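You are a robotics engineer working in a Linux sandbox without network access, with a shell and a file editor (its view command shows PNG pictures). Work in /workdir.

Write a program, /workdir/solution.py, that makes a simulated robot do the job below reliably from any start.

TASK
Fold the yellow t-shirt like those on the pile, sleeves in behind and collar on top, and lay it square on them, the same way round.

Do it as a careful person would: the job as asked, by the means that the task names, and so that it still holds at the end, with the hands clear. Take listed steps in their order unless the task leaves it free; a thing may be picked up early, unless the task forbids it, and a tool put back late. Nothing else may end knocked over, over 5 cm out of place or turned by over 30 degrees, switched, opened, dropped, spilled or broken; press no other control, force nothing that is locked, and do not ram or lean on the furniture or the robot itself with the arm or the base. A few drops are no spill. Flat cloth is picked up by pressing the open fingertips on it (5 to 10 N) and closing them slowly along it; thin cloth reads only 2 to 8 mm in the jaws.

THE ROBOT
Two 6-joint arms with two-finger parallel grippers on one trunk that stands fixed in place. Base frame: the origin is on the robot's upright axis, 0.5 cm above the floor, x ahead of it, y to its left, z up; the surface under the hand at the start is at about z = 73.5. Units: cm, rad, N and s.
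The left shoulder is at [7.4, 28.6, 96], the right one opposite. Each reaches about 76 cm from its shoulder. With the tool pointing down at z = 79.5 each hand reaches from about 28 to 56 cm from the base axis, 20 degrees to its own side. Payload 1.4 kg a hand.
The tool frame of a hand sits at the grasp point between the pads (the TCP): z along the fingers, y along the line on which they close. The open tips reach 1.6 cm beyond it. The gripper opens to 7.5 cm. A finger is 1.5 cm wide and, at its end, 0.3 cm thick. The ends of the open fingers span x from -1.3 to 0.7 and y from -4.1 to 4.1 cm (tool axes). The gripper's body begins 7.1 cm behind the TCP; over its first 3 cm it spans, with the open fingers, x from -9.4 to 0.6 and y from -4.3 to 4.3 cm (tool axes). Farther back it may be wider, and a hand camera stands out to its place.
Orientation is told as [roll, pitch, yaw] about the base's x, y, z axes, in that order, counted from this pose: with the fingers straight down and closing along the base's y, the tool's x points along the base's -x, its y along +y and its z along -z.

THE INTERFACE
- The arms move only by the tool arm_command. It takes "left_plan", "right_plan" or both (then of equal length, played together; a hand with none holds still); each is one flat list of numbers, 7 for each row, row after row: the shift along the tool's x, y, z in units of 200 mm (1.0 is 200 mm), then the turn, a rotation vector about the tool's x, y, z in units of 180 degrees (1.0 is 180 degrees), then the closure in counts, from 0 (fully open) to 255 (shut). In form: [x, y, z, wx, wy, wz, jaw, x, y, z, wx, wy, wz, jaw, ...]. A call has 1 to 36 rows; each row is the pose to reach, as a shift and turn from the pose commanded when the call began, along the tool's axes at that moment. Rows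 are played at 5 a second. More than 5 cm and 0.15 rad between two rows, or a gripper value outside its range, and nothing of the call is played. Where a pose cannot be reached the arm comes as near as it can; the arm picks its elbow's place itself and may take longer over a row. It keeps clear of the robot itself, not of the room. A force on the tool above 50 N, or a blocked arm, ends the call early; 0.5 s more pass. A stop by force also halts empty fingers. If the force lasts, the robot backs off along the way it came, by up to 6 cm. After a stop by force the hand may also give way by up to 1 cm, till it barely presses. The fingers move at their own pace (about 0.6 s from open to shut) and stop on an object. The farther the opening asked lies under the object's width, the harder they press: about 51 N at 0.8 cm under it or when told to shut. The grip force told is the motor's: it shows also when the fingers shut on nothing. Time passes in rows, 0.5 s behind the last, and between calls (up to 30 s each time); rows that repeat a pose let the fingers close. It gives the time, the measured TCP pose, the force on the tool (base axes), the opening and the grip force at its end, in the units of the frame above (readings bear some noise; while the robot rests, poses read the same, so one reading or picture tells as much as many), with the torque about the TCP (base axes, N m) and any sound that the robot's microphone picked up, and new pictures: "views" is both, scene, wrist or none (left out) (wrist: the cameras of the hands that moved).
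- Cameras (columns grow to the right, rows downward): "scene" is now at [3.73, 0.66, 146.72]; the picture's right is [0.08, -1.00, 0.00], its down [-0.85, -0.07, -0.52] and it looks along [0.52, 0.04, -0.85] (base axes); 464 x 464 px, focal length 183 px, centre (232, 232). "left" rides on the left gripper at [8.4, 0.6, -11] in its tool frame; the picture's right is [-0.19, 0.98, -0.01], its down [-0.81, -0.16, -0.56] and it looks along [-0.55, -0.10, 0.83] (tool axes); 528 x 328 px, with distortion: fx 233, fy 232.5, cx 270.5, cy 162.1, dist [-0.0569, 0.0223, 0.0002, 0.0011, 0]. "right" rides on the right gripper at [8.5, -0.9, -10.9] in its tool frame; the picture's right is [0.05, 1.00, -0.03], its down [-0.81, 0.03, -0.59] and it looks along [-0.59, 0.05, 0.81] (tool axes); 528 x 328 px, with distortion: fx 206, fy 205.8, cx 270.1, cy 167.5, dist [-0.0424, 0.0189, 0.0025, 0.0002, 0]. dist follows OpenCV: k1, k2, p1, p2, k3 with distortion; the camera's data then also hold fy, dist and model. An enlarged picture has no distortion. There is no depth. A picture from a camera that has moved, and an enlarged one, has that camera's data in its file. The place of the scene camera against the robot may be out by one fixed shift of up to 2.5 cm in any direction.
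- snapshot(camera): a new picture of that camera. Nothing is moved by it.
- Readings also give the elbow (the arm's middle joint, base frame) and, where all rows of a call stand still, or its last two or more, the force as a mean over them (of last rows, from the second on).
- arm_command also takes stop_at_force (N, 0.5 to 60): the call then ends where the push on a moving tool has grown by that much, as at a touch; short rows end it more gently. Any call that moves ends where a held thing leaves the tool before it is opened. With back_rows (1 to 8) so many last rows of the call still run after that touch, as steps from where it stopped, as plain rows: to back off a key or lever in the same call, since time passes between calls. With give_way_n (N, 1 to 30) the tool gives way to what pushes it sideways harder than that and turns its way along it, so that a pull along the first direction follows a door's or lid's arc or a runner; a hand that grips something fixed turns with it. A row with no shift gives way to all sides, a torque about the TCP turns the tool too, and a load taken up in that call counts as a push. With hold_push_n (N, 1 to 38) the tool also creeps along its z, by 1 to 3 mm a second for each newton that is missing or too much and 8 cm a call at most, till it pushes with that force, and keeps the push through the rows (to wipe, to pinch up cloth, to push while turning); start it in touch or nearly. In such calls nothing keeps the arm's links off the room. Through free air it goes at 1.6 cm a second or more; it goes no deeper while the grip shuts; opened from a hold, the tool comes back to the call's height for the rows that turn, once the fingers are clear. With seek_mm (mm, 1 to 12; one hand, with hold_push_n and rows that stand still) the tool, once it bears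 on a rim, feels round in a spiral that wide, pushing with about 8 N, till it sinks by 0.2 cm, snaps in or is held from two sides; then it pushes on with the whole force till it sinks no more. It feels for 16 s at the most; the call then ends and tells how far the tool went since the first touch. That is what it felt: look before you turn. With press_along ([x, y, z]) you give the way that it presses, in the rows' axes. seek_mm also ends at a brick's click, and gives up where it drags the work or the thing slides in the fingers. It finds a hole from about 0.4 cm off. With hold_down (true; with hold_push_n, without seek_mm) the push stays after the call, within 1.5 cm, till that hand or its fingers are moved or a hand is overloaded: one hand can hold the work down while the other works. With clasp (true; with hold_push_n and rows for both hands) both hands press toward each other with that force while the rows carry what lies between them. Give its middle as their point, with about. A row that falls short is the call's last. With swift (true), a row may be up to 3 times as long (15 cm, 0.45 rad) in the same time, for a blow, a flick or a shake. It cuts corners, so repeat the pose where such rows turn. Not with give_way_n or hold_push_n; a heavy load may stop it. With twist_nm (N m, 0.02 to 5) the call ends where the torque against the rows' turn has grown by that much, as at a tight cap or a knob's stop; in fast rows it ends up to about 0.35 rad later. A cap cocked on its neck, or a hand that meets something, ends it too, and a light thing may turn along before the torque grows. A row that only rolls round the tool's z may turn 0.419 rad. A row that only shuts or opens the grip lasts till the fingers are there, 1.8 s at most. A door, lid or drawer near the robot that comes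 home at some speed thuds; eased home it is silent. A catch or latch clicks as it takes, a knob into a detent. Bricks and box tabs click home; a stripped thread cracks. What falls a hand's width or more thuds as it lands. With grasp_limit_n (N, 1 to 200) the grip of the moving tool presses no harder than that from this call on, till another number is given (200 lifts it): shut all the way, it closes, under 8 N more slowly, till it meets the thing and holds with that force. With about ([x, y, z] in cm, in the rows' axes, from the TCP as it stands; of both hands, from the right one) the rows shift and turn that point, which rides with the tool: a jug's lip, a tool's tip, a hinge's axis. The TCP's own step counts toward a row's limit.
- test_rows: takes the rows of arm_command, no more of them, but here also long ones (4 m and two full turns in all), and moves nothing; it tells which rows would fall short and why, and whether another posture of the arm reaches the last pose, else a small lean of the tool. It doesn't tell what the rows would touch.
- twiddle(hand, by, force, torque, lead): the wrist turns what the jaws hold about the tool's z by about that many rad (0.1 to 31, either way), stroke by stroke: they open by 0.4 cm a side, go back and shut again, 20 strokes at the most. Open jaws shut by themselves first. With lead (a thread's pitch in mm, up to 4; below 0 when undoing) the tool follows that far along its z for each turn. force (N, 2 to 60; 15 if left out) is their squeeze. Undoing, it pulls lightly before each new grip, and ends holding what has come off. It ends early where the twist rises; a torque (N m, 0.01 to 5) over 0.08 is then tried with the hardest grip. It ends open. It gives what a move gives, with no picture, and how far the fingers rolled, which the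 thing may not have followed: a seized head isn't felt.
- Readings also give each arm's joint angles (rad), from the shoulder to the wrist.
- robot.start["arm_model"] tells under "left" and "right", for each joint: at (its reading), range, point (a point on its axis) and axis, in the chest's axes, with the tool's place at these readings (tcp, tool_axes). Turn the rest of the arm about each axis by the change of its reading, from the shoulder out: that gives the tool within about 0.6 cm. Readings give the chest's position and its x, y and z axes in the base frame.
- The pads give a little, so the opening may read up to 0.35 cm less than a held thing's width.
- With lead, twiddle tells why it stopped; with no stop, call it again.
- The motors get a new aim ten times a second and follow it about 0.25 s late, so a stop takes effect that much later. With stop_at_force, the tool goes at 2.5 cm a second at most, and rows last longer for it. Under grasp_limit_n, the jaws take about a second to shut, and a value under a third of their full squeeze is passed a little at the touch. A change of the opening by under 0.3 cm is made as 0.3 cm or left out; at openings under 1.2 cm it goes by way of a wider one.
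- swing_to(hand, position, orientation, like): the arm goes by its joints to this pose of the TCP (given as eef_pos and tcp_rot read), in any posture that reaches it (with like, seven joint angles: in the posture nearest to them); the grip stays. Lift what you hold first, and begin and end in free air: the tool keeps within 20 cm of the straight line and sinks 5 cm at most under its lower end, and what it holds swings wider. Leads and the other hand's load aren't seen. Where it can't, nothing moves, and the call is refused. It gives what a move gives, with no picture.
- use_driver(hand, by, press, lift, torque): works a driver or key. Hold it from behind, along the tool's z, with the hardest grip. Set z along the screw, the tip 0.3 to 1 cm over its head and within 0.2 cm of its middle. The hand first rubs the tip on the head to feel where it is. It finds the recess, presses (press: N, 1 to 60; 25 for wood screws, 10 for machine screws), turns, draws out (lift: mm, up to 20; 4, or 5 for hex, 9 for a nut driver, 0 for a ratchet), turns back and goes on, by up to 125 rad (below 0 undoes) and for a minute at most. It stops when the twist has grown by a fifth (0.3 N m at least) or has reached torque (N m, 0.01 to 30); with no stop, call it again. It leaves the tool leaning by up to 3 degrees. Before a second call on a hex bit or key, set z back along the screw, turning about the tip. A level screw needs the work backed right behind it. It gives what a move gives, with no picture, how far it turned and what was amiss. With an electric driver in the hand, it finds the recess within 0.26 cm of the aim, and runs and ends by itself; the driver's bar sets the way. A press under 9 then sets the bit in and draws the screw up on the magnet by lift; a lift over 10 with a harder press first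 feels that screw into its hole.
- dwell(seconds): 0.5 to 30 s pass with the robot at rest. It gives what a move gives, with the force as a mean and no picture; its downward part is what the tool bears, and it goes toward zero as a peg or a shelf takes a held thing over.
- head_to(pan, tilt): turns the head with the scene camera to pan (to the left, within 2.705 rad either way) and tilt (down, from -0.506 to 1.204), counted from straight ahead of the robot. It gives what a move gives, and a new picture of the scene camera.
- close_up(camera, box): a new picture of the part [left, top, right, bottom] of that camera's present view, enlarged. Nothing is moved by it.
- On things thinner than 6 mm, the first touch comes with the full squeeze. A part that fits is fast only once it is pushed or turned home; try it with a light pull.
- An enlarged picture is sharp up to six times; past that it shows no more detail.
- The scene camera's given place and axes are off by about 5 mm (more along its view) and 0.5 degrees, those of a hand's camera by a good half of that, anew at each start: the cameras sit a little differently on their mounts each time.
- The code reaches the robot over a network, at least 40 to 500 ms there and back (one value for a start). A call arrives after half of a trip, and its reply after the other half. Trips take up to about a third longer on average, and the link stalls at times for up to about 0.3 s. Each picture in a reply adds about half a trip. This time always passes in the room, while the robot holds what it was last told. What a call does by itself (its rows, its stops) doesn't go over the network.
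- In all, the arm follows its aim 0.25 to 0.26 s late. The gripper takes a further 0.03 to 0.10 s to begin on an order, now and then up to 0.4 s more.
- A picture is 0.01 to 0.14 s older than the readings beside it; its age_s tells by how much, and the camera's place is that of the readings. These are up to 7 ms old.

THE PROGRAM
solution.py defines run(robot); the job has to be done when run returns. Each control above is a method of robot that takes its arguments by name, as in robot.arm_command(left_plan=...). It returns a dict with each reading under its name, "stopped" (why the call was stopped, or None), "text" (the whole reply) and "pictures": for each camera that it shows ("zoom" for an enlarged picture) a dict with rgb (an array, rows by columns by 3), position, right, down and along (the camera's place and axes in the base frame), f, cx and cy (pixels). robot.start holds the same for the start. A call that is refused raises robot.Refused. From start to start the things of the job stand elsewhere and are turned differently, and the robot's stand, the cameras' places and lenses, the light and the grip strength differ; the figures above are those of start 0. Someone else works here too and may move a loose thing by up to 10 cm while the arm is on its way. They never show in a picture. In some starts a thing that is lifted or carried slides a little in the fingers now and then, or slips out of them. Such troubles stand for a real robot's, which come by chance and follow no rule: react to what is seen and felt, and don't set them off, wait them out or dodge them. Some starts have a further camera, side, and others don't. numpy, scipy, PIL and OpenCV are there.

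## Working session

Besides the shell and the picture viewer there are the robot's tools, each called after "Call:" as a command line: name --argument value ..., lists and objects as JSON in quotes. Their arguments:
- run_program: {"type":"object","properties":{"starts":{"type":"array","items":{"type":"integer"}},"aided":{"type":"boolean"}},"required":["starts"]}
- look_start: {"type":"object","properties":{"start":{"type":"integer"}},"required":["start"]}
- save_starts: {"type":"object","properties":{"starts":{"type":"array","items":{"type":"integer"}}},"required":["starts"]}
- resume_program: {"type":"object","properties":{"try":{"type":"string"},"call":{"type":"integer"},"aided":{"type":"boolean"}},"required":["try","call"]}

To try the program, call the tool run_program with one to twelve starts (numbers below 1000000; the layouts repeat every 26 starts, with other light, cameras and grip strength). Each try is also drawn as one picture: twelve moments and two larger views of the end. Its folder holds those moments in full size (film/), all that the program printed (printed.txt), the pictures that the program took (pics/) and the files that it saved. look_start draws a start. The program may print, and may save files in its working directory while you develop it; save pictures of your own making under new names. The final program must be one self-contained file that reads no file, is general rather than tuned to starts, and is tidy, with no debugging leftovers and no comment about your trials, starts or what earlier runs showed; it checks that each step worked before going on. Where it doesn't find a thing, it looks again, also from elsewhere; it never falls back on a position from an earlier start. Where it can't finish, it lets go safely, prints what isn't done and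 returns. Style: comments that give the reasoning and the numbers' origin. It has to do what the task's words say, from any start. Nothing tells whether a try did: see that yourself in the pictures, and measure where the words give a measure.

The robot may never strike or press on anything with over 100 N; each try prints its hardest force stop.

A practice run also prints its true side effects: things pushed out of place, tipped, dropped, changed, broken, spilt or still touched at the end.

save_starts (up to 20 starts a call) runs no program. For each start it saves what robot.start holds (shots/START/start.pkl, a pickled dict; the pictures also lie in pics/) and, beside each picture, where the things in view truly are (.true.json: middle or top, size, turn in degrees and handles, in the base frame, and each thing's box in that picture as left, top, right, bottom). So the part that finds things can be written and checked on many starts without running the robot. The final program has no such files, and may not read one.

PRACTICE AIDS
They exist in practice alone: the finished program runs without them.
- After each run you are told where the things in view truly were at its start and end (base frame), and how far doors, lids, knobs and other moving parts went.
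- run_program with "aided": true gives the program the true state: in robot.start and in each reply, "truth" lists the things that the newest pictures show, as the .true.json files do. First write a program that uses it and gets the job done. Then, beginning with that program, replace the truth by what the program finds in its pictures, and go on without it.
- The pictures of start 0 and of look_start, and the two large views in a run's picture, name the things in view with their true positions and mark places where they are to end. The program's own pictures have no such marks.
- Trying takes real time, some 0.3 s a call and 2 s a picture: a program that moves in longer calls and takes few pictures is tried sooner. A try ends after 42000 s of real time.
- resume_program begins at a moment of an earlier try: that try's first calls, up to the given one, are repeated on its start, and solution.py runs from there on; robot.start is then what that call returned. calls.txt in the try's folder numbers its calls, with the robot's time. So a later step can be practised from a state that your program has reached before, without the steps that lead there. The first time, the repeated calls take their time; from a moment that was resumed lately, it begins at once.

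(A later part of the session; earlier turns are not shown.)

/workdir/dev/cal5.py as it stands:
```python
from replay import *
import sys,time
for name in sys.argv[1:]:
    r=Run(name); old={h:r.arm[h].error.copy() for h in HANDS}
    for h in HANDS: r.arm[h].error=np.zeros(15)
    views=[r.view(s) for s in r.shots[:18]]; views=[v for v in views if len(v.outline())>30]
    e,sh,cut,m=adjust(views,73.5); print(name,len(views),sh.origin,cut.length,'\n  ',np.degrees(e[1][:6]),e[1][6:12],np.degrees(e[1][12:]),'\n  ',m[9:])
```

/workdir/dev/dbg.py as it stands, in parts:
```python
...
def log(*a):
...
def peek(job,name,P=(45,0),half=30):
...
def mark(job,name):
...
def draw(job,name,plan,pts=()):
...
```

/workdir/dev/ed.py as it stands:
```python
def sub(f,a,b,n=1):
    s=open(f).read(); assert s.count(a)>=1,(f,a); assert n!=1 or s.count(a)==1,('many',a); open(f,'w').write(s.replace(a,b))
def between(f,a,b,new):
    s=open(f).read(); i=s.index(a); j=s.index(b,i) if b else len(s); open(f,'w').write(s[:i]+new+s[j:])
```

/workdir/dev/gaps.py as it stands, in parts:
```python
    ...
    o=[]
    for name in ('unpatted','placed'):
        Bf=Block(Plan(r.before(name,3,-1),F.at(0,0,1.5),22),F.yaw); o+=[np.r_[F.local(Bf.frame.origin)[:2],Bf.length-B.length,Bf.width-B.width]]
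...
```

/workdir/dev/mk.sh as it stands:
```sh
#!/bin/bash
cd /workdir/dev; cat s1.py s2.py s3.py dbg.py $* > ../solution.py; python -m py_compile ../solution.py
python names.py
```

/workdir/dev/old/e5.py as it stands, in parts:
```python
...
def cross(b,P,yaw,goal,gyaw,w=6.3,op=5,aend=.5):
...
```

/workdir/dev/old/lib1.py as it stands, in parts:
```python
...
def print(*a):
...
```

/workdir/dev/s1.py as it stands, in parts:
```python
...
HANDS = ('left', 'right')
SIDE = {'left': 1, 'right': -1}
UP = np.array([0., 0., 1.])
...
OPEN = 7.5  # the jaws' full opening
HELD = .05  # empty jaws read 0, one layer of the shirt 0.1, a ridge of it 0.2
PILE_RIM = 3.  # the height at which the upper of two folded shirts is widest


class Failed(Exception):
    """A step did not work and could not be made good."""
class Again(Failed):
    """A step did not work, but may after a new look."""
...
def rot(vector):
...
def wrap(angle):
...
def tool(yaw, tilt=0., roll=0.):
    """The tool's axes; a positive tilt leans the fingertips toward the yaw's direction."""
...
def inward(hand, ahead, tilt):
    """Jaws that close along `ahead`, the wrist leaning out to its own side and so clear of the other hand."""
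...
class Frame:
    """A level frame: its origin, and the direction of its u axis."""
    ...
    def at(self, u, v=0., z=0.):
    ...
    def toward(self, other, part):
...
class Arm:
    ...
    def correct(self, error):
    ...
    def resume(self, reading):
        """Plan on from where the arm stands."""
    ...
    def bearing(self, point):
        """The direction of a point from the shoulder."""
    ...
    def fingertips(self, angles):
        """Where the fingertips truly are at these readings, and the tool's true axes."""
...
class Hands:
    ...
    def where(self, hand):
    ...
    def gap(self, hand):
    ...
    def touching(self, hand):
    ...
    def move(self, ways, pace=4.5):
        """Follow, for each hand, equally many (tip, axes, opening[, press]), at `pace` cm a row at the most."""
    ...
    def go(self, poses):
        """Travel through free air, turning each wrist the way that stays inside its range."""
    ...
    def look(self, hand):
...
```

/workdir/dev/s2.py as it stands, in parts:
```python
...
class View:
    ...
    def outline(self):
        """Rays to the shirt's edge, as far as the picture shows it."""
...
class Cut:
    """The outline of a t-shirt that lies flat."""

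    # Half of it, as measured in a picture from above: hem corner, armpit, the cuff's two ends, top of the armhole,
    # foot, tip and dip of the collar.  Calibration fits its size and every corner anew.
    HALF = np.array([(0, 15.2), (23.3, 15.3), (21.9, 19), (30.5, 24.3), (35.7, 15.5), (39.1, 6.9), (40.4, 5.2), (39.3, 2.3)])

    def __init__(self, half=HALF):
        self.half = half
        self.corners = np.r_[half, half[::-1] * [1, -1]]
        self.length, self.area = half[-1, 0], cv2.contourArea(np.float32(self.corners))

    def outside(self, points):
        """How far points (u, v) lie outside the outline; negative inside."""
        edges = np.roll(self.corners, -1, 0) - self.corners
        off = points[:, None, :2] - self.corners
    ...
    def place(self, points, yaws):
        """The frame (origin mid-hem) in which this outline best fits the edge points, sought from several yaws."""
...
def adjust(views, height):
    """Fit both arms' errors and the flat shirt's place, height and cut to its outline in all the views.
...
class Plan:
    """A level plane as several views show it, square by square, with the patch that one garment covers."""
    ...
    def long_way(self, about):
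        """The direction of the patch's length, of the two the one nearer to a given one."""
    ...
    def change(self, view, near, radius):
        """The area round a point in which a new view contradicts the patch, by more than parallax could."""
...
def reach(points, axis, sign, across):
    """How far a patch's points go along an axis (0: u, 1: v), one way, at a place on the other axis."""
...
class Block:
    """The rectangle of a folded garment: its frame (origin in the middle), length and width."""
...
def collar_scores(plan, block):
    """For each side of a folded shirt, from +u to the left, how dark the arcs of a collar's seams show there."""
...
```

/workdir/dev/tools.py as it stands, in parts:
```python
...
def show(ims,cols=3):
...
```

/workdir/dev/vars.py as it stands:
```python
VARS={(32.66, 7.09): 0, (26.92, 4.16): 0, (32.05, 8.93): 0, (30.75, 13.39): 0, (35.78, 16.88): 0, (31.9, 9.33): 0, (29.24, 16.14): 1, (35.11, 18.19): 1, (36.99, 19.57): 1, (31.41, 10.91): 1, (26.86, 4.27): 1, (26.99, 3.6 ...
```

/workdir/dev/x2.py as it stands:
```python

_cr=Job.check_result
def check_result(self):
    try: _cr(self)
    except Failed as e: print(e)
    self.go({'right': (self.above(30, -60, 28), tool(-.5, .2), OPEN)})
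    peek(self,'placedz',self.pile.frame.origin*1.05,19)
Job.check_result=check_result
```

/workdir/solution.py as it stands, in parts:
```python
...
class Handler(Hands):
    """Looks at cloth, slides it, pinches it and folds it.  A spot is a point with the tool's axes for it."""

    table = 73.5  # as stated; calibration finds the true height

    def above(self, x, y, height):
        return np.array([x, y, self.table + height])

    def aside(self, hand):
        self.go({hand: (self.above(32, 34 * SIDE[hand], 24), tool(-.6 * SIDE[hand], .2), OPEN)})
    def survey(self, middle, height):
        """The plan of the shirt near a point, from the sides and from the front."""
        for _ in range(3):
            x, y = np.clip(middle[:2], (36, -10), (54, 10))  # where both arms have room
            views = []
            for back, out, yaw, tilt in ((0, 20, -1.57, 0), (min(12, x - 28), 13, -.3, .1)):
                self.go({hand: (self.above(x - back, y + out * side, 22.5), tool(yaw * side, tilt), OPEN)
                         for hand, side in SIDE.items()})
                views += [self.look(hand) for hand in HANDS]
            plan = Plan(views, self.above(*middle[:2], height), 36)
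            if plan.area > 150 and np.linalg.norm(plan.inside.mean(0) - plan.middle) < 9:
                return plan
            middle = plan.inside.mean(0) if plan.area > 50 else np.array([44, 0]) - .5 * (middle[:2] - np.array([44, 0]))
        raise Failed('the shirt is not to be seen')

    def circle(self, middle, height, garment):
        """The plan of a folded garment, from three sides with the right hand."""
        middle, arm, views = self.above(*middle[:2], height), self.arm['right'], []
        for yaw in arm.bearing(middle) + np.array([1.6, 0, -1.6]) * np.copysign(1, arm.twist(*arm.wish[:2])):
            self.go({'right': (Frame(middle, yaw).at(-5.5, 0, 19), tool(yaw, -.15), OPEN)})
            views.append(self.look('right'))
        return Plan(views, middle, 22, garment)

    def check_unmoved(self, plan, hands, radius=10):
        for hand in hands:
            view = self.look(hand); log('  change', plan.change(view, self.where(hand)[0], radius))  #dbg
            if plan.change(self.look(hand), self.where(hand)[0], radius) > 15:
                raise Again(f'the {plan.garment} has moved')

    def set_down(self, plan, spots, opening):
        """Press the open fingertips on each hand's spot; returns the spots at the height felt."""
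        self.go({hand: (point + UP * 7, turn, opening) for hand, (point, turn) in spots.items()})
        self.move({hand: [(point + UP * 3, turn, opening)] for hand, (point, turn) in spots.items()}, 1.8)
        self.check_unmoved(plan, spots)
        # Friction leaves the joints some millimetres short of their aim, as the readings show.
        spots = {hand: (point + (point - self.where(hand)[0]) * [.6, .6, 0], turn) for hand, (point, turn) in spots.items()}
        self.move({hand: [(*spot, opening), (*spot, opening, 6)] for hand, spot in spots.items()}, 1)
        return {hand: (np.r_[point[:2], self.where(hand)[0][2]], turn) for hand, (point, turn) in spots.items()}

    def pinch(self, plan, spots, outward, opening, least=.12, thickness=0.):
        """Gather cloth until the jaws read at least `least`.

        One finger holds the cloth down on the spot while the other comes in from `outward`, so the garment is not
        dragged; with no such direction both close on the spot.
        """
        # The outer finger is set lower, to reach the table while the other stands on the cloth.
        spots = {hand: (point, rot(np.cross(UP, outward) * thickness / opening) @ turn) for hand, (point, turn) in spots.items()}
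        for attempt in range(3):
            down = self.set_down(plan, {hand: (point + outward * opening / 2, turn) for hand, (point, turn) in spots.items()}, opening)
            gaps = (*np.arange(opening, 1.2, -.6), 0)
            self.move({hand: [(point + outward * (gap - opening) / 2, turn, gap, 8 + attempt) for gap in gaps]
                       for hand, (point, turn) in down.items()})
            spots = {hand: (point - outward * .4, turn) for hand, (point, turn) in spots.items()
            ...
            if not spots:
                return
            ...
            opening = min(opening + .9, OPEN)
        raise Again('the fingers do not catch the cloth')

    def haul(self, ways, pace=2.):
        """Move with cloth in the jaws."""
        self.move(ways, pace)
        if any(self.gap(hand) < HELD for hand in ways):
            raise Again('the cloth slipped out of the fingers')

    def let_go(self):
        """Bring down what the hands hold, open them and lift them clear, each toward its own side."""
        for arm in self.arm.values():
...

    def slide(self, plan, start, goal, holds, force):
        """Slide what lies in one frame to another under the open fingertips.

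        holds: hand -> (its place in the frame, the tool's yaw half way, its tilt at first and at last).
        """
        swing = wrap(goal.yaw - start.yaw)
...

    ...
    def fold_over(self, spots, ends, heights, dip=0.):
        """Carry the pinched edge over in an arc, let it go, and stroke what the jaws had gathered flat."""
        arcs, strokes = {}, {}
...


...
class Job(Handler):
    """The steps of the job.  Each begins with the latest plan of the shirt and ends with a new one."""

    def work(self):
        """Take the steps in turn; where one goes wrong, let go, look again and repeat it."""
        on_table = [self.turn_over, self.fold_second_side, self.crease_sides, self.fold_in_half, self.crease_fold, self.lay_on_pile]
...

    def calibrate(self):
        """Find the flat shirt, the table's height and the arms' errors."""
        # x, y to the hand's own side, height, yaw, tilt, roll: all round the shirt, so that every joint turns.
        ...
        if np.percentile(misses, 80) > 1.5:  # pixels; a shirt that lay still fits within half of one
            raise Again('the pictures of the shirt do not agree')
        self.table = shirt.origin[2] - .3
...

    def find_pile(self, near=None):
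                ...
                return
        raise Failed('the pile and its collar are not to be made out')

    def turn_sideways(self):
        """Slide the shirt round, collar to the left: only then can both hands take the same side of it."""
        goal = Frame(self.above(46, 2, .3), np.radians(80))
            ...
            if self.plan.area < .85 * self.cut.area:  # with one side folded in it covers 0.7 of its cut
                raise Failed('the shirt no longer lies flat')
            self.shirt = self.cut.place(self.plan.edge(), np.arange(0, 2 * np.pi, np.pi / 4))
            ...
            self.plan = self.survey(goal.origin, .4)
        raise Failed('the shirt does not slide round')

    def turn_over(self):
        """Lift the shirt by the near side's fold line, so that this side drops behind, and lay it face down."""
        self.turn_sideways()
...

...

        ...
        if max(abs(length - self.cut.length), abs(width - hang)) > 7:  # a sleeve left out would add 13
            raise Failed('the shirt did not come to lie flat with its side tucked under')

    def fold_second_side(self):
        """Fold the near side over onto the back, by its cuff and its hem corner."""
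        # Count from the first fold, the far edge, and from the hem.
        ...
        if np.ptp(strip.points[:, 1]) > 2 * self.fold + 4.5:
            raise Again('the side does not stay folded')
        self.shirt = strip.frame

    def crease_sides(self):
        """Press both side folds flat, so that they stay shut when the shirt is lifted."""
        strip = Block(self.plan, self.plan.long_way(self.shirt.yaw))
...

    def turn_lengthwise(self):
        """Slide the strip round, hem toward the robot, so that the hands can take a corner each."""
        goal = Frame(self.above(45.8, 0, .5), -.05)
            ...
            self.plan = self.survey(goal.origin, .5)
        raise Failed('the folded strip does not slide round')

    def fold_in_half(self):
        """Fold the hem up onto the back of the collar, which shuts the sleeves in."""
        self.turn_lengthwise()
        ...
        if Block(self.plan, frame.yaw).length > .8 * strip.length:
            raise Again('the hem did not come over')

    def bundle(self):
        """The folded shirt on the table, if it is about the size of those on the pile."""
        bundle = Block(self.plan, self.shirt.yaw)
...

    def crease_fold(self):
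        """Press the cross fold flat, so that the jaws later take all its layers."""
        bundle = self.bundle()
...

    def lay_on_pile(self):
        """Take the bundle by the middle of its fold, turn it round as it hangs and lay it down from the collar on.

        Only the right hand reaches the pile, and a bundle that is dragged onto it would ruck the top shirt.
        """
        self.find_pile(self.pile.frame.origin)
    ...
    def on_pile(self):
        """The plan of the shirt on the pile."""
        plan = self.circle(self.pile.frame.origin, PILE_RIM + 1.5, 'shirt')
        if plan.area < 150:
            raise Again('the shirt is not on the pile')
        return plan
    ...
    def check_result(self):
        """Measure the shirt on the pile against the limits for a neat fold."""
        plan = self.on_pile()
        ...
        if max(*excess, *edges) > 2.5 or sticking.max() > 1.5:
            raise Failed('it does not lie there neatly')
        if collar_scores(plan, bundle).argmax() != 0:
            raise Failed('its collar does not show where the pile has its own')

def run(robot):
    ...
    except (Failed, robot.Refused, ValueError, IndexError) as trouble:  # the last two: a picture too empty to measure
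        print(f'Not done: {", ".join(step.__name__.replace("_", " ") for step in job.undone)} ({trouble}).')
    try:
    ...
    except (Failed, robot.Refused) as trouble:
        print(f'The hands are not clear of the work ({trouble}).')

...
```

```bash
cd /workdir/dev && python - <<'E'
from ed import *
sub('s2.py','''    HALF = np.array([(0, 15.2), (23.3, 15.3), (21.9, 19), (30.5, 24.3), (35.7, 15.5), (39.1, 6.9), (40.4, 5.2), (39.3, 2.3)])
''','''    HALF = np.array([(0, 15.2), (23.3, 15.3), (21.9, 19), (30.5, 24.3), (35.7, 15.5),
                     (39.1, 6.9), (40.4, 5.2), (39.3, 2.3)])
''')
E
cat > s3.py <<'E'
# ---------------------------------------------------------------- handling cloth

class Handler(Hands):
    """Looks at cloth, slides it, pinches it and folds it.  A spot is a point with the tool's axes for it."""

    table = 73.5  # as stated; calibration finds the true height

    def above(self, x, y, height):
        return np.array([x, y, self.table + height])

    def aside(self, hand):
        self.go({hand: (self.above(32, 34 * SIDE[hand], 24), tool(-.6 * SIDE[hand], .2), OPEN)})

    def survey(self, middle, height):
        """The plan of the shirt near a point, from both sides and from the front."""
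        for _ in range(3):
            x, y = np.clip(middle[:2], (36, -10), (54, 10))  # where both arms have room
            views = []
            for back, out, yaw, tilt in ((0, 20, -1.57, 0), (min(12, x - 28), 13, -.3, .1)):
                self.go({hand: (self.above(x - back, y + out * side, 22.5), tool(yaw * side, tilt), OPEN)
                         for hand, side in SIDE.items()})
                views += [self.look(hand) for hand in HANDS]
            plan = Plan(views, self.above(*middle[:2], height), 36)
            if plan.area > LEAST_AREA and np.linalg.norm(plan.inside.mean(0) - plan.middle) < 9:
                return plan
            # Look again where a part of it showed, or else from the opposite end of the arms' room.
            middle = plan.inside.mean(0) if plan.area > LEAST_AREA / 3 else np.array([54 if x < 45 else 36, -y])
        raise Failed('the shirt is not to be seen')

    def circle(self, middle, height, garment):
        """The plan of a folded garment, from three sides with the right hand."""
        middle, arm, views = self.above(*middle[:2], height), self.arm['right'], []
        for yaw in arm.bearing(middle) + np.array([1.6, 0, -1.6]) * np.copysign(1, arm.twist(*arm.wish[:2])):
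            self.go({'right': (Frame(middle, yaw).at(-5.5, 0, 19), tool(yaw, -.15), OPEN)})
            views.append(self.look('right'))
        return Plan(views, middle, 22, garment)

    def check_unmoved(self, plan, hands, radius=10):
        for hand in hands:
            view = self.look(hand); log('  change', plan.change(view, self.where(hand)[0], radius))  #dbg
            if plan.change(self.look(hand), self.where(hand)[0], radius) > 15:  # square cm: more than a curled corner
                raise Again(f'the {plan.garment} has moved')

    def set_down(self, plan, spots, opening):
        """Press the open fingertips on each hand's spot; returns the spots at the height felt."""
        self.go({hand: (point + UP * 7, turn, opening) for hand, (point, turn) in spots.items()})
        self.move({hand: [(point + UP * 3, turn, opening)] for hand, (point, turn) in spots.items()}, 1.8)
        self.check_unmoved(plan, spots)
        # Friction leaves the joints some millimetres short of their aim, as the readings show.
        spots = {hand: (point + (point - self.where(hand)[0]) * [.6, .6, 0], turn)
                 for hand, (point, turn) in spots.items()}
        self.move({hand: [(*spot, opening), (*spot, opening, 6)] for hand, spot in spots.items()}, 1)
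        for depth in (.4, .8, 1.2):  # the cameras give the height only to some millimetres
            self.move({hand: [(point - UP * depth, turn, opening, 6)]
                       for hand, (point, turn) in spots.items() if not self.touching(hand)}, 1)
        return {hand: (np.r_[point[:2], self.where(hand)[0][2]], turn) for hand, (point, turn) in spots.items()}

    def pinch(self, plan, spots, outward, opening, least=.12, thickness=0.):
        """Gather cloth until the jaws read at least `least`.

        One finger holds the cloth down on the spot while the other comes in from `outward`, so the garment is not
        dragged; with no such direction both close on the spot.
        """
        # The outer finger is set lower, to reach the table while the other stands on the cloth.
        lean = rot(np.cross(UP, outward) * thickness / opening)
        spots = {hand: (point, lean @ turn) for hand, (point, turn) in spots.items()}
        for force, enough in ((8, least), (9, least), (10, HELD)):  # flat cloth takes 5 to 10 N
            middles = {hand: (point + outward * opening / 2, turn) for hand, (point, turn) in spots.items()}
            down = self.set_down(plan, middles, opening)
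            gaps = (*np.arange(opening, 1.2, -.6), 0)  # under 1.2 cm a small step would first open the jaws
            self.move({hand: [(point + outward * (gap - opening) / 2, turn, gap, force) for gap in gaps]
                       for hand, (point, turn) in down.items()})
            # A hand that has too little goes again: farther in, wider and harder.
            spots = {hand: (point - outward * .4, turn)
                     for hand, (point, turn) in spots.items() if self.gap(hand) < enough}
            if not spots:
                return
            log('RETRY', {h: int(100 * self.gap(h)) for h in spots})  #dbg
            self.move({hand: [(down[hand][0] + UP * z, down[hand][1], opening) for z in (.3, 4)] for hand in spots}, 1)
            opening = min(opening + .9, OPEN)
        raise Again('the fingers do not catch the cloth')

    def haul(self, ways, pace=2.):
        """Move with cloth in the jaws."""
        self.move(ways, pace)
        if any(self.gap(hand) < HELD for hand in ways):
            raise Again('the cloth slipped out of the fingers')

    def let_go(self):
        """Bring down what the hands hold, open them and lift them clear, each toward its own side."""
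        for arm in self.arm.values():
            arm.resume(self.reading)
        holding = {hand: arm.wish[:2] for hand, arm in self.arm.items() if HELD < self.gap(hand) < 1.5}
        self.move({hand: [(np.minimum(tip, self.above(*tip[:2], 7)), turn, 0)]  # just clear of the pile
                   for hand, (tip, turn) in holding.items()}, 2)
        low = {hand: arm.wish[:2] for hand, arm in self.arm.items() if arm.wish[0][2] < self.table + 12}
        self.move({hand: [(tip + [0, out * SIDE[hand], z], turn, max(self.gap(hand), 4))
                          for out, z in ((0, 1), (0, 4), (3, 10))] for hand, (tip, turn) in low.items()}, 2)

    def slide(self, plan, start, goal, holds, force):
        """Slide what lies in one frame to another under the open fingertips.

        holds: hand -> (its place in the frame, the tool's yaw half way, its tilt at first and at last).
        """
        swing = wrap(goal.yaw - start.yaw)
        ways = {hand: [(start.toward(goal, part).at(*place), tool(yaw + swing * (part - .5), tilt))
                       for part, tilt in zip(np.linspace(0, 1, 17), np.linspace(*tilts, 17))]
                for hand, (place, yaw, *tilts) in holds.items()}
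        down = self.set_down(plan, {hand: way[0] for hand, way in ways.items()}, OPEN)
        self.move({hand: [(np.r_[point[:2], down[hand][0][2]], turn, OPEN, force) for point, turn in way]
                   for hand, way in ways.items()}, 2.5)
        self.move({hand: [(way[-1][0] + [0, out * SIDE[hand], z], way[-1][1], OPEN) for out, z in ((0, 3), (3, 9))]
                   for hand, way in ways.items()})

    def pat(self, spots, force, opening=OPEN, lift=4):
        """Press on each hand's spots in turn, opening the fingers fully there; cloth keeps a crease that is pressed."""
        self.go({hand: (row[0][0] + UP * 7, row[0][1], opening) for hand, row in spots.items()})
        spread = [(0, gap, force) for gap in np.arange(OPEN, opening - .1, -1.2)[::-1]]
        pat = (lift, opening, 0), (0, opening, 0), (0, opening, force / 3), (0, opening, force), *spread, (lift, OPEN, 0)
        self.move({hand: [(point + UP * z, turn, gap, press) for point, turn in row for z, gap, press in pat]
                   + [(row[-1][0] + UP * 8, row[-1][1], OPEN)] for hand, row in spots.items()}, 1.7)

    def fold_over(self, spots, ends, heights, dip=0.):
        """Carry the pinched edge over in an arc, let it go, and stroke what the jaws had gathered flat."""
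        arcs, strokes = {}, {}
        for hand, (point, turn) in spots.items():
            span = ends[hand] - point
            ahead = span * [1, 1, 0] / np.linalg.norm(span[:2])
            arcs[hand] = [(point + span * (1 - np.cos(a)) / 2 + UP * heights[hand] * np.sin(a),
                           rot(np.cross(ahead, UP) * .1 * a) @ turn, 0) for a in np.linspace(0, np.pi, 11)[1:]]
            strokes[hand] = [(ends[hand] + ahead * far + UP * z, arcs[hand][-1][1], 2.5)
                             for far, z in ((.5, .3 - dip), (5, .5 - dip), (5, 8))]
        try:
            self.haul(arcs)
        except Again:
            # Past the top of the arc the cloth falls the right way by itself; before it, what is still held goes back.
            done = min(np.argmin([np.linalg.norm(pose[0] - self.where(hand)[0]) for pose in arc])
                       for hand, arc in arcs.items())
            self.move({hand: arc[done:] if done > 5 else arc[done::-1] for hand, arc in arcs.items()}, 2)
            if done <= 5:
                raise
        self.move(strokes, 2)


# ---------------------------------------------------------------- the job

class Job(Handler):
    """The steps of the job.  Each begins with the latest plan of the shirt and ends with a new one."""

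    def work(self):
        """Take the steps in turn; where one goes wrong, let go, look again and repeat it."""
        on_table = [self.turn_over, self.fold_second_side, self.crease_sides,
                    self.fold_in_half, self.crease_fold, self.lay_on_pile]
        self.undone = [self.calibrate, self.find_pile, *on_table, self.smooth, self.check_result]
        troubles = 0
        while self.undone:
            try:
                if troubles:
                    self.let_go()
                    if self.undone[0] in on_table:
                        self.plan = self.survey(self.plan.inside.mean(0), self.plan.middle[2] - self.table)
                self.undone[0]()
                self.undone, troubles = self.undone[1:], 0
            except Again as trouble:
                log('AGAIN', self.undone[0].__name__, trouble)  #dbg
                troubles += 1
                if troubles > 3:
                    raise
                print(f'Looking again: {trouble}.')

    def calibrate(self):
        """Find the flat shirt, the table's height and the arms' errors."""
        # x, y to the hand's own side, height, yaw, tilt, roll: all over the room ahead, so that every joint turns.
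        tour = [(33, 20, 20, -.8, .2, 0), (42, 17, 20, -1.57, 0, 0), (54, 12, 17, -2, .1, 0),
                (48, -5, 14, -1.4, 0, 0), (44, -14, 15, .8, 0, 0), (32, -8, 13, .5, .2, 0),
                (31, 2, 22, 0, .3, 0), (44, 4, 18, 0, 0, 0), (34, 14, 14, 0, .1, -.4)]
        views = []
        for hand, other in (HANDS, HANDS[::-1]):
            self.aside(other)
            side = SIDE[hand]
            for x, y, height, yaw, tilt, roll in tour:
                self.move({hand: [(self.above(x, y * side, height), tool(yaw * side, tilt, roll * side), OPEN)]})
                views.append(self.look(hand))
        views = [view for view in views if len(view.outline()) > 30]
        if len(views) < 12:
            raise Again('the shirt is not to be seen')
        errors, shirt, self.cut, misses = adjust(views, self.table)
        log('SHIRT', shirt.origin, np.degrees(shirt.yaw), self.cut.length, misses, [np.degrees(e[:6]) for e in errors])  #dbg
        if np.percentile(misses, 80) > 1.5:  # pixels; a shirt that lies still fits within half of one
            raise Again('the pictures of the shirt do not agree')
        self.table = shirt.origin[2] - .3  # less the cloth's thickness
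        for hand, error in zip(HANDS, errors):
            self.arm[hand].correct(error)
        self.plan = Plan(views, shirt.at(self.cut.length / 2), 36)

    def find_pile(self, near=None):
        """Find the pile's place, size and way round: roughly from high up, then from close by."""
        self.aside('left')
        for shift in (0, 0, 7, -4):
            if near is None:
                views = []
                for x, y, yaw in ((36 + shift, -28, -1.3), (30 + shift, -42, -.5)):
                    self.go({'right': (self.above(x, y, 26), tool(yaw, .2), OPEN)})
                    views.append(self.look('right'))
                plan = Plan(views, self.above(40, -40, PILE_RIM), 35, 'pile', .4)  # all that this hand reaches
                if plan.area < .4 * LEAST_AREA:
                    continue
                near = plan.inside.mean(0)
            plan, near = self.circle(near, PILE_RIM, 'pile'), None
            if plan.area < LEAST_AREA:
                continue
            blocks = [Block(plan, yaw) for yaw in (0, .8)]  # together they cover every turn of a near square
            block = min(blocks, key=lambda block: np.ptp(block.points[:, :2], axis=0).prod())
            scores, near = collar_scores(plan, block), block.frame.origin
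            draw(self, 'pile', plan); log('PILE', near, np.degrees(block.frame.yaw), block.length, block.width, scores * 1000)  #dbg
            if np.linalg.norm(near - plan.middle) < 4 and scores.max() > 1.5 * np.sort(scores)[-2]:
                self.pile_plan, self.pile = plan, Block(plan, wrap(block.frame.yaw + scores.argmax() * np.pi / 2))
                self.fold = self.pile.width / 2 + .4  # from the shirt's middle to a side fold; a plan trims round rims
                return
        raise Failed('the pile and its collar are not to be made out')

    def turn_sideways(self):
        """Slide the shirt round, collar to the left: only then can both hands take the same side of it."""
        goal = Frame(self.above(46, 2, .3), np.radians(80))  # the middle of what both hands reach
        for _ in range(3):
            if self.plan.area < .85 * self.cut.area:  # with one side folded in it would cover 0.7 of its cut
                raise Failed('the shirt no longer lies flat')
            self.shirt = self.cut.place(self.plan.edge(), np.arange(0, 2 * np.pi, np.pi / 4))
            middle = Frame(self.shirt.at(self.cut.length / 2), self.shirt.yaw)
            if middle.near(goal, 5, .35):
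                return
            # Held far apart, across its middle, the shirt turns as a whole.
            holds = {'left': ((10, 10), -.3, .3, .1), 'right': ((-12, -6), .4, 0, .2)}
            self.slide(self.plan, middle, goal, holds, 5)
            self.plan = self.survey(goal.origin, .4)
        raise Failed('the shirt does not slide round')

    def turn_over(self):
        """Lift the shirt by the near side's fold line, so that this side drops behind, and lay it face down."""
        self.turn_sideways()
        shirt, line = self.shirt, self.fold + 1.5  # the ridge in the jaws later falls inward by its height
        stations = {'left': self.cut.length - 4.8, 'right': 2.5}  # just inside the sloping shoulder and the hem
        spots = {hand: (shirt.at(u, line), inward(hand, shirt.yaw - np.pi / 2, .2)) for hand, u in stations.items()}
        draw(self, 'turned', self.plan, [s[0] for s in spots.values()]); mark(self, 'turned')  #dbg
        self.pinch(self.plan, spots, np.zeros(3), 5, least=.28)  # front and back together; the front alone reads 0.2
        lay = Frame(self.above(60, -17, 0), np.pi / 2)  # the fold ends as far out as both hands reach

        def way(*points, gap=0):
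            """Points are (back from the end, height, lean); the lean keeps the wrists within reach."""
            return {hand: [(lay.at(u, back, z), rot(lay.u * -lean) @ inward(hand, 0, .2), gap)
                           for back, z, lean in points] for hand, u in stations.items()}

        # It touches down close to the robot and is drawn out a little farther than it hangs, which lays it taut.
        hang = line + self.cut.half[:, 1].max() - 3.3  # to the far cuff, less what the jaws have gathered
        self.haul({hand: [(point + UP * 3, turn, 0)] for hand, (point, turn) in spots.items()})
        self.haul(way((22, 15, .2), (24, 26, .45), (28, hang + 4, .6), (37, hang + 4, .6)), 3)
        self.robot.dwell(seconds=1)  # for the swing to die down
        self.haul(way((34, hang, .6), (29, .89 * hang, .55), (21, .72 * hang, .5), (13, 15, .4), (6, 7, .35),
                      (2.5, 3, .35), (0, 1.3, .35)), 2.2)
        self.move(way((0, 1.7, .4), (-1, 4, .4), (-1, 10, .4), gap=3.3), 2.2)
        self.plan = self.survey(lay.at(self.cut.length / 2, 16), .4)
        self.shirt = Frame(lay.at(0, line, .3), lay.yaw)
        length, width, _ = np.ptp(self.shirt.local(self.plan.inside), axis=0)
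        if max(abs(length - self.cut.length), abs(width - hang)) > 7:  # a sleeve left out would add 13
            raise Failed('the shirt did not come to lie flat with its side tucked under')

    def fold_second_side(self):
        """Fold the near side over onto the back, by its cuff and its hem corner."""
        # Count from the first fold, the far edge, and from the hem.
        local = self.shirt.local(self.plan.inside)
        hem, places = np.percentile(local[:, 0], 1), np.linspace(3, self.cut.length - 8, 9)
        slope, across = np.polyfit(places, [reach(local, 1, -1, hem + u) for u in places], 1)
        frame = Frame(self.shirt.at(hem, across), self.shirt.yaw + slope)
        local = frame.local(self.plan.inside)
        out = local @ [.3, 1, 0]  # the cuff's upper end is the farthest point this way
        cuff, corner = local[out > out.max() - 1.5].mean(0), reach(local, 1, 1, 3) - 2.8
        # Each grip lies far enough inside the edges for a whole finger, even if the hand is a centimetre off.
        grips = {'left': (cuff[0] - .5, cuff[1] - 2.5), 'right': (reach(local, 0, -1, corner) + 2.1, corner)}
        # The new fold narrows the strip toward the hem, whose corners else show beside the shoulders in the end.
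        line = np.poly1d([.07, self.pile.width - 1.15])
        grips = {hand: (u, v) for hand, (u, v) in grips.items() if v > line(u)}  # only what is not yet folded in
        spots = {hand: (frame.at(*grip), inward(hand, frame.yaw - np.pi / 2, .2)) for hand, grip in grips.items()}
        draw(self, 'laid', self.plan, [s[0] for s in spots.values()] + [frame.at(u, v) for u in (0, 18, 36) for v in (0, line(u))]); mark(self, 'laid')  #dbg
        self.pinch(self.plan, spots, frame.v, 4.2)
        # The grips go to their mirror images in the fold, short by what its rounding takes up and the stroke adds;
        # the cuff also a little up, which leaves the shoulder its corner.
        extra = {'left': (1, 3, 1.6), 'right': (0, 1.8, 1.6)}
        ends = {hand: frame.at(*np.add((u, 2 * line(u) - v, frame.local(self.where(hand)[0])[2]), extra[hand]))
                for hand, (u, v) in grips.items()}
        # An arc half as high as the flap is wide rolls it over without lifting the body.
        self.fold_over(spots, ends, {hand: .55 * max(v - line(u), 3) for hand, (u, v) in grips.items()})
        self.plan = self.survey(frame.at(self.cut.length / 2, self.fold), .5)
        draw(self, 'strip', self.plan); mark(self, 'strip')  #dbg
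        local = frame.local(self.plan.inside); log('EDGES', np.array([reach(local, 1, s, u) for s in (-1, 1) for u in (3, 18, 34)]))  #dbg
        strip = Block(self.plan, frame.yaw)
        if np.ptp(strip.points[:, 1]) > 2 * self.fold + 4.5:  # an open hem corner would add 6
            raise Again('the side does not stay folded')
        self.shirt = strip.frame

    def crease_sides(self):
        """Press both side folds flat, so that they stay shut when the shirt is lifted."""
        strip = Block(self.plan, self.plan.long_way(self.shirt.yaw))
        spots = {hand: [] for hand in HANDS}
        for edge in (1, -1):
            for far in (8.6, 12.4)[::edge]:  # half an opening apart: a fingertip every 4 cm, out to the ends
                for hand, side in SIDE.items():
                    point = strip.frame.at(far * side, reach(strip.points, 1, edge, far * side) - edge * 1.4)
                    spots[hand].append((point, tool(strip.frame.yaw - np.pi / 2, .15 - .15 * edge)))
        self.pat(spots, 8)
        self.plan = self.survey(strip.frame.origin, .5)
        draw(self, 'creased', self.plan); mark(self, 'creased'); log('WIDTH', strip.width, Block(self.plan, strip.frame.yaw).width)  #dbg

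    def turn_lengthwise(self):
        """Slide the strip round, hem toward the robot, so that the hands can take a corner each."""
        goal = Frame(self.above(45.8, 0, .5), -.05)  # the hem clear of the robot, the collar still within reach
        for _ in range(3):
            self.shirt = Block(self.plan, self.plan.long_way(self.shirt.yaw)).frame
            if self.shirt.near(goal, 2.5, .2):
                return
            # The cloth trails the fingers a little, and rucks ahead of them at the thin hem, which is therefore
            # held on its leading side.  The hands end in line, so each leans out to its own side.
            holds = {'left': ((10, 4.5, .5), -.3, .2, .45), 'right': ((-11.5, 1, .3), -.05, .3, -.4)}
            self.slide(self.plan, self.shirt, Frame(goal.at(-.8), goal.yaw - .05), holds, 4)
            self.shirt = goal
            self.plan = self.survey(goal.origin, .5)
        raise Failed('the folded strip does not slide round')

    def fold_in_half(self):
        """Fold the hem up onto the back of the collar, which shuts the sleeves in."""
        self.turn_lengthwise()
        strip = Block(self.plan, self.shirt.yaw)
        frame, spots, ends = strip.frame, {}, {}
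        neck = reach(strip.points, 0, 1, 0)
        hem = [reach(strip.points, 1, side, 3 - strip.length / 2) for side in (1, -1)]
        shoulders = [reach(strip.points, 1, side, neck - 5) for side in (1, -1)]
        half = max(np.ptp(hem) / 2 - 2, 5.4)  # any closer and the grippers would touch
        for hand, side in SIDE.items():
            v = np.mean(hem) + side * half
            spots[hand] = frame.at(reach(strip.points, 0, -1, v - side * .5) + 2.8, v), inward(hand, frame.yaw, .5)
            # Short of the neck by what the jaws hold and the stroke adds; spread, to keep the hem taut.
            ends[hand] = frame.at(neck - 4 + side * .3, np.mean(shoulders) + side * (half + .7), 3)
        draw(self, 'strip2', self.plan, [s[0] for s in spots.values()]); mark(self, 'strip2')  #dbg
        self.pinch(self.plan, spots, -frame.u, 4.5, thickness=.4)
        self.fold_over(spots, ends, dict.fromkeys(HANDS, 8), 1.5)
        self.plan = self.survey(frame.at(8), 1)
        peek(self, 'bundlez', frame.at(10), 16); draw(self, 'bundle', self.plan); mark(self, 'bundle')  #dbg
        if Block(self.plan, frame.yaw).length > .8 * strip.length:
            raise Again('the hem did not come over')

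    def bundle(self):
        """The folded shirt on the table, if it is about the size of those on the pile."""
        bundle = Block(self.plan, self.shirt.yaw)
        if max(abs(bundle.length - self.pile.length), abs(bundle.width - self.pile.width)) > 2 * NEAT:
            raise Failed(f'the folded shirt measures {bundle.length:.0f} by {bundle.width:.0f} cm, unlike the pile')
        return bundle

    def crease_fold(self):
        """Press the cross fold flat, so that the jaws later take all its layers."""
        bundle = self.bundle()
        self.aside('left')
        spots = [(bundle.frame.at(1.8 - bundle.length / 2, v), tool(bundle.frame.yaw)) for v in (3.2, 0, -3.2)]
        self.pat({'right': spots}, 6)
        self.plan = self.survey(bundle.frame.origin, 1)

    def lay_down(self, frame, turn, hang):
        """Lay the hanging bundle down with its grip at a frame's origin, and draw the jaws out over its fold."""
        def pose(ahead, z, gap=0):
            # The tool leans as the cloth comes level, as far as its camera stays clear of the pile.
            return frame.at(ahead, 0, z), rot(frame.v * np.interp(ahead, (2, hang), (-.6, 0))) @ turn, gap

        # The collar lands just beyond its place and the hand goes round it in a quarter circle.
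        arc = [(hang + 4, hang - .5)]
        arc += [(hang * (1 - np.sin(a)), 2 + (hang - 3) * np.cos(a)) for a in np.linspace(0, 1.3, 7)]
        ahead, z = arc[-1]
        leave = (ahead - .5, z, 3), (-3, z + .5, 4), (-4.5, z + 2, 4), (-4.5, 11, 4)
        try:
            self.move({'right': [pose(*point) for point in arc]}, 1.5)
            self.move({'right': [pose(*point) for point in leave]}, 2)
        except Again:  # it is down by now, and the next look tells how it lies
            self.let_go()

    def lay_on_pile(self):
        """Take the bundle by the middle of its fold, turn it round as it hangs and lay it down from the collar on.

        Only the right hand reaches the pile, and a bundle that is dragged onto it would ruck the top shirt.
        """
        self.find_pile(self.pile.frame.origin)
        bundle, arm = self.bundle(), self.arm['right']
        log('BUNDLE', bundle.length, bundle.width, np.degrees(bundle.frame.yaw))  #dbg
        grip = reach(bundle.points, 0, -1, 0) + 6.6  # deep enough to catch the sleeves, which else swing out
        hang = bundle.points[:, 0].max() - grip

        # Of the two ways to hold the tool, take the one that keeps the wrist nearer its middle at both ends.
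        def twist(quarter):
            return max(abs(frame.yaw + sign * quarter - arm.bearing(frame.at(grip)))
                       for frame, sign in ((bundle.frame, 1), (self.pile.frame, -1)))

        quarter = min((np.pi / 2, -np.pi / 2), key=twist)
        # The fingers widen toward the back of the hand, so the middle of their hold lies a little to that side.
        here = Frame(bundle.frame.at(grip, .3 * quarter), bundle.frame.yaw)
        there = Frame(self.pile.frame.at(grip - .3), self.pile.frame.yaw)
        spot = here.origin, tool(here.yaw + quarter)
        self.pinch(self.plan, {'right': spot}, -here.u, OPEN, least=.25, thickness=.6)
        log('GRIP', here.local(self.where('right')[0]), int(100 * self.gap('right')), quarter, there.yaw)  #dbg
        upright = rot(here.v * .1) @ self.where('right')[1]  # without the pinch's lean
        swing = there.yaw - here.yaw - 2 * quarter
        lift = [(here.at(ahead, 0, z), upright, 0) for ahead, z in ((0, 3), (3, .6 * hang), (3, hang + 5))]
        across = [(lift[-1][0] * (1 - part) + there.at(hang + 4, 0, hang + 4) * part, rot(UP * swing * part) @ upright, 0)
                  for part in np.linspace(0, 1, 7)]
        self.haul({'right': lift})
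        self.haul({'right': across[1:]}, 2.5)
        self.robot.dwell(seconds=.5)  # for the swing to die down
        try:
            self.check_unmoved(self.pile_plan, ['right'], 30)
        except Again:  # the bundle hides too much of the pile to find it anew, so it goes back to the table first
            self.haul({'right': across[::-1]}, 2.5)
            self.lay_down(Frame(here.at(0, 0, -1), here.yaw), upright, hang)
            raise
        self.lay_down(there, across[-1][1], hang)

    def on_pile(self):
        """The plan of the shirt on the pile."""
        plan = self.circle(self.pile.frame.origin, PILE_RIM + 1.5, 'shirt')
        if plan.area < LEAST_AREA:
            raise Again('the shirt is not on the pile')
        return plan

    def smooth(self):
        """Press out what the jaws and the hanging left in the top of the shirt; lightly, or the pile would slide."""
        plan = self.on_pile()
        draw(self, 'unpatted', plan); mark(self, 'unpatted')  #dbg
        frame, arm = Block(plan, self.pile.frame.yaw).frame, self.arm['right']
        turn = min((tool(frame.yaw), tool(frame.yaw + np.pi)), key=lambda turn: abs(arm.twist(frame.origin, turn)))
        places = (4, 0), (-1, 0), (-6, 0), (-6.5, 2.7), (-2, 2.7), (-2, -2.7), (-6.5, -2.7)  # most round the grip
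        self.pat({'right': [(frame.at(u, v, -.5), turn) for u, v in places]}, 3, opening=5, lift=7)

    def check_result(self):
        """Measure the shirt on the pile against the limits for a neat fold."""
        plan = self.on_pile()
        bundle = Block(plan, self.pile.frame.yaw)
        g = self.pile.frame; draw(self, 'placed', plan, [g.at(a * self.pile.length / 2, b * self.pile.width / 2) for a in (-1, 0, 1) for b in (-1, 0, 1)]); mark(self, 'placed')  #dbg
        size = np.array([bundle.length, bundle.width])
        excess = np.abs(size - [self.pile.length, self.pile.width])
        edges = np.abs(self.pile.frame.local(bundle.frame.origin)[:2]) + excess / 2
        sticking = np.abs(bundle.points[:, :2]).max(0) - size / 2
        print(f'The shirt lies on the pile: its size is off by {excess.max():.1f} cm, its edges by up to '
              f'{edges.max():.1f} cm, and cloth sticks out by up to {sticking.max():.1f} cm.')
        if max(*excess, *edges) > NEAT or sticking.max() > STICKING:
            raise Failed('it does not lie there neatly')
        if collar_scores(plan, bundle).argmax() != 0:
            raise Failed('its collar does not show where the pile has its own')


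def run(robot):
    job = Job(robot)
    try:
        job.work()
    except (Failed, robot.Refused, ValueError, IndexError) as trouble:  # the last two: a picture too empty to measure
        print(f'Not done: {", ".join(step.__name__.replace("_", " ") for step in job.undone)} ({trouble}).')
    try:
        job.let_go()
        for hand in HANDS:
            job.aside(hand)
    except (Failed, robot.Refused) as trouble:
        print(f'The hands are not clear of the work ({trouble}).')
E
python - <<'E'
from ed import *
sub('s1.py','''PILE_RIM = 3.  # the height at which the upper of two folded shirts is widest
''','''PILE_RIM = 3.  # the height at which the upper of two folded shirts is widest
LEAST_AREA = 150  # square cm: a patch under half a folded shirt's size is no garment
NEAT, STICKING = 2.5, 1.5  # the task's limits for a fold's size and edges, and for what sticks out of it
''')
E
awk 'length>120 && !/#dbg$/ {print FILENAME": "FNR": "length}' s1.py s2.py s3.py
```

```text
s3.py: 119: 121
s3.py: 408: 122
```

```bash
cd /workdir/dev && cat setvar.py && python - <<'E'
from ed import *
sub('s3.py','''        pat = (lift, opening, 0), (0, opening, 0), (0, opening, force / 3), (0, opening, force), *spread, (lift, OPEN, 0)
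''','''        pat = (lift, opening, 0), *((0, opening, press) for press in (0, force / 3, force)), *spread, (lift, OPEN, 0)
''')
sub('s3.py','''        across = [(lift[-1][0] * (1 - part) + there.at(hang + 4, 0, hang + 4) * part, rot(UP * swing * part) @ upright, 0)
                  for part in np.linspace(0, 1, 7)]
''','''        points = np.linspace(lift[-1][0], there.at(hang + 4, 0, hang + 4), 7)
        across = [(point, rot(UP * yaw) @ upright, 0) for point, yaw in zip(points, np.linspace(0, swing, 7))]
''')
sub('s3.py','''            self.lay_down(Frame(here.at(0, 0, -1), here.yaw), upright, hang)
''','''            self.lay_down(Frame(here.at(-hang, 0, -2), here.yaw), upright, hang)  # right under where it hangs
''')
sub('s3.py','''        # The fingers widen toward the back of the hand, so the middle of their hold lies a little to that side.
''','''        # The pads hold half a centimetre beside the middle of the fingertips, and the bundle is to hang level.
''')
E
cat > x3.py <<'E'

# exercises of my own recovery branches
_once=set()
_cu=Job.check_unmoved
def check_unmoved(self,plan,hands,radius=10):
    _cu(self,plan,hands,radius)
    if VAR==1 and plan.garment=='pile' and not _once: _once.add(1); raise Again('exercise: pile')
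Job.check_unmoved=check_unmoved
_haul=Job.haul
def haul(self,ways,pace=2.):
    step=self.undone[0].__name__
    if not _once and (VAR,step) in ((2,'fold_in_half'),(3,'lay_on_pile'),(4,'fold_second_side')):
        _once.add(1); k={2:3,3:1,4:2}[VAR]
        self.move({h:w[:k] for h,w in ways.items()},pace); self.move({'right':[(*ways['right'][k-1][:2],3)]}); raise Again('exercise: slip')
    _haul(self,ways,pace)
Job.haul=haul
E
```

```text
# setvar.py s1,s2 s3,s4 ... : variant i for the starts of the i-th list -> vars.py
import sys,glob,pickle
V={}
for i,l in enumerate(sys.argv[1:]):
    for s in l.split(','):
        f=(glob.glob(f'/workdir/runs/*_start{s}/start.pkl')+glob.glob(f'/workdir/shots/{s}/start.pkl'))[-1]; k=tuple(pickle.load(open(f,'rb'))['left_eef_pos'][:2]); assert k not in V; V[k]=i
open('/workdir/dev/vars.py','w').write(f'VARS={V}\n')
```

```bash
cd /workdir/dev && python setvar.py 78 72 73 75 77 && ./mk.sh x2.py x3.py vars.py && for i in 1 2 3; do cp s$i.py old/s${i}_036.py; done; python cal5.py 035_start78 032_start60
```

```text
undefined: set()
035_start78 18 [26.42 -2.87 73.82] 39.39864224686189 
   [ 0.99 -0.77 -1.5  12.7  -2.66  1.84] [ 1.42 -1.28 -1.68 -0.25  0.43  0.02] [-0.04 -0.33 -0.11] 
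   [0.37 0.34 0.41 0.38 1.28 0.45 0.37 0.62 0.32]
032_start60 18 [ 22.61 -11.08  73.28] 39.18333391057887 
   [-0.17  0.64  0.02 -2.93  0.84  0.2 ] [-0.49  0.1   0.61 -0.15 -0.18  0.02] [ 0.2  -0.06  0.05] 
   [  0.41   0.48   0.45 197.51   0.3    0.31   0.41   0.43   0.31]
```

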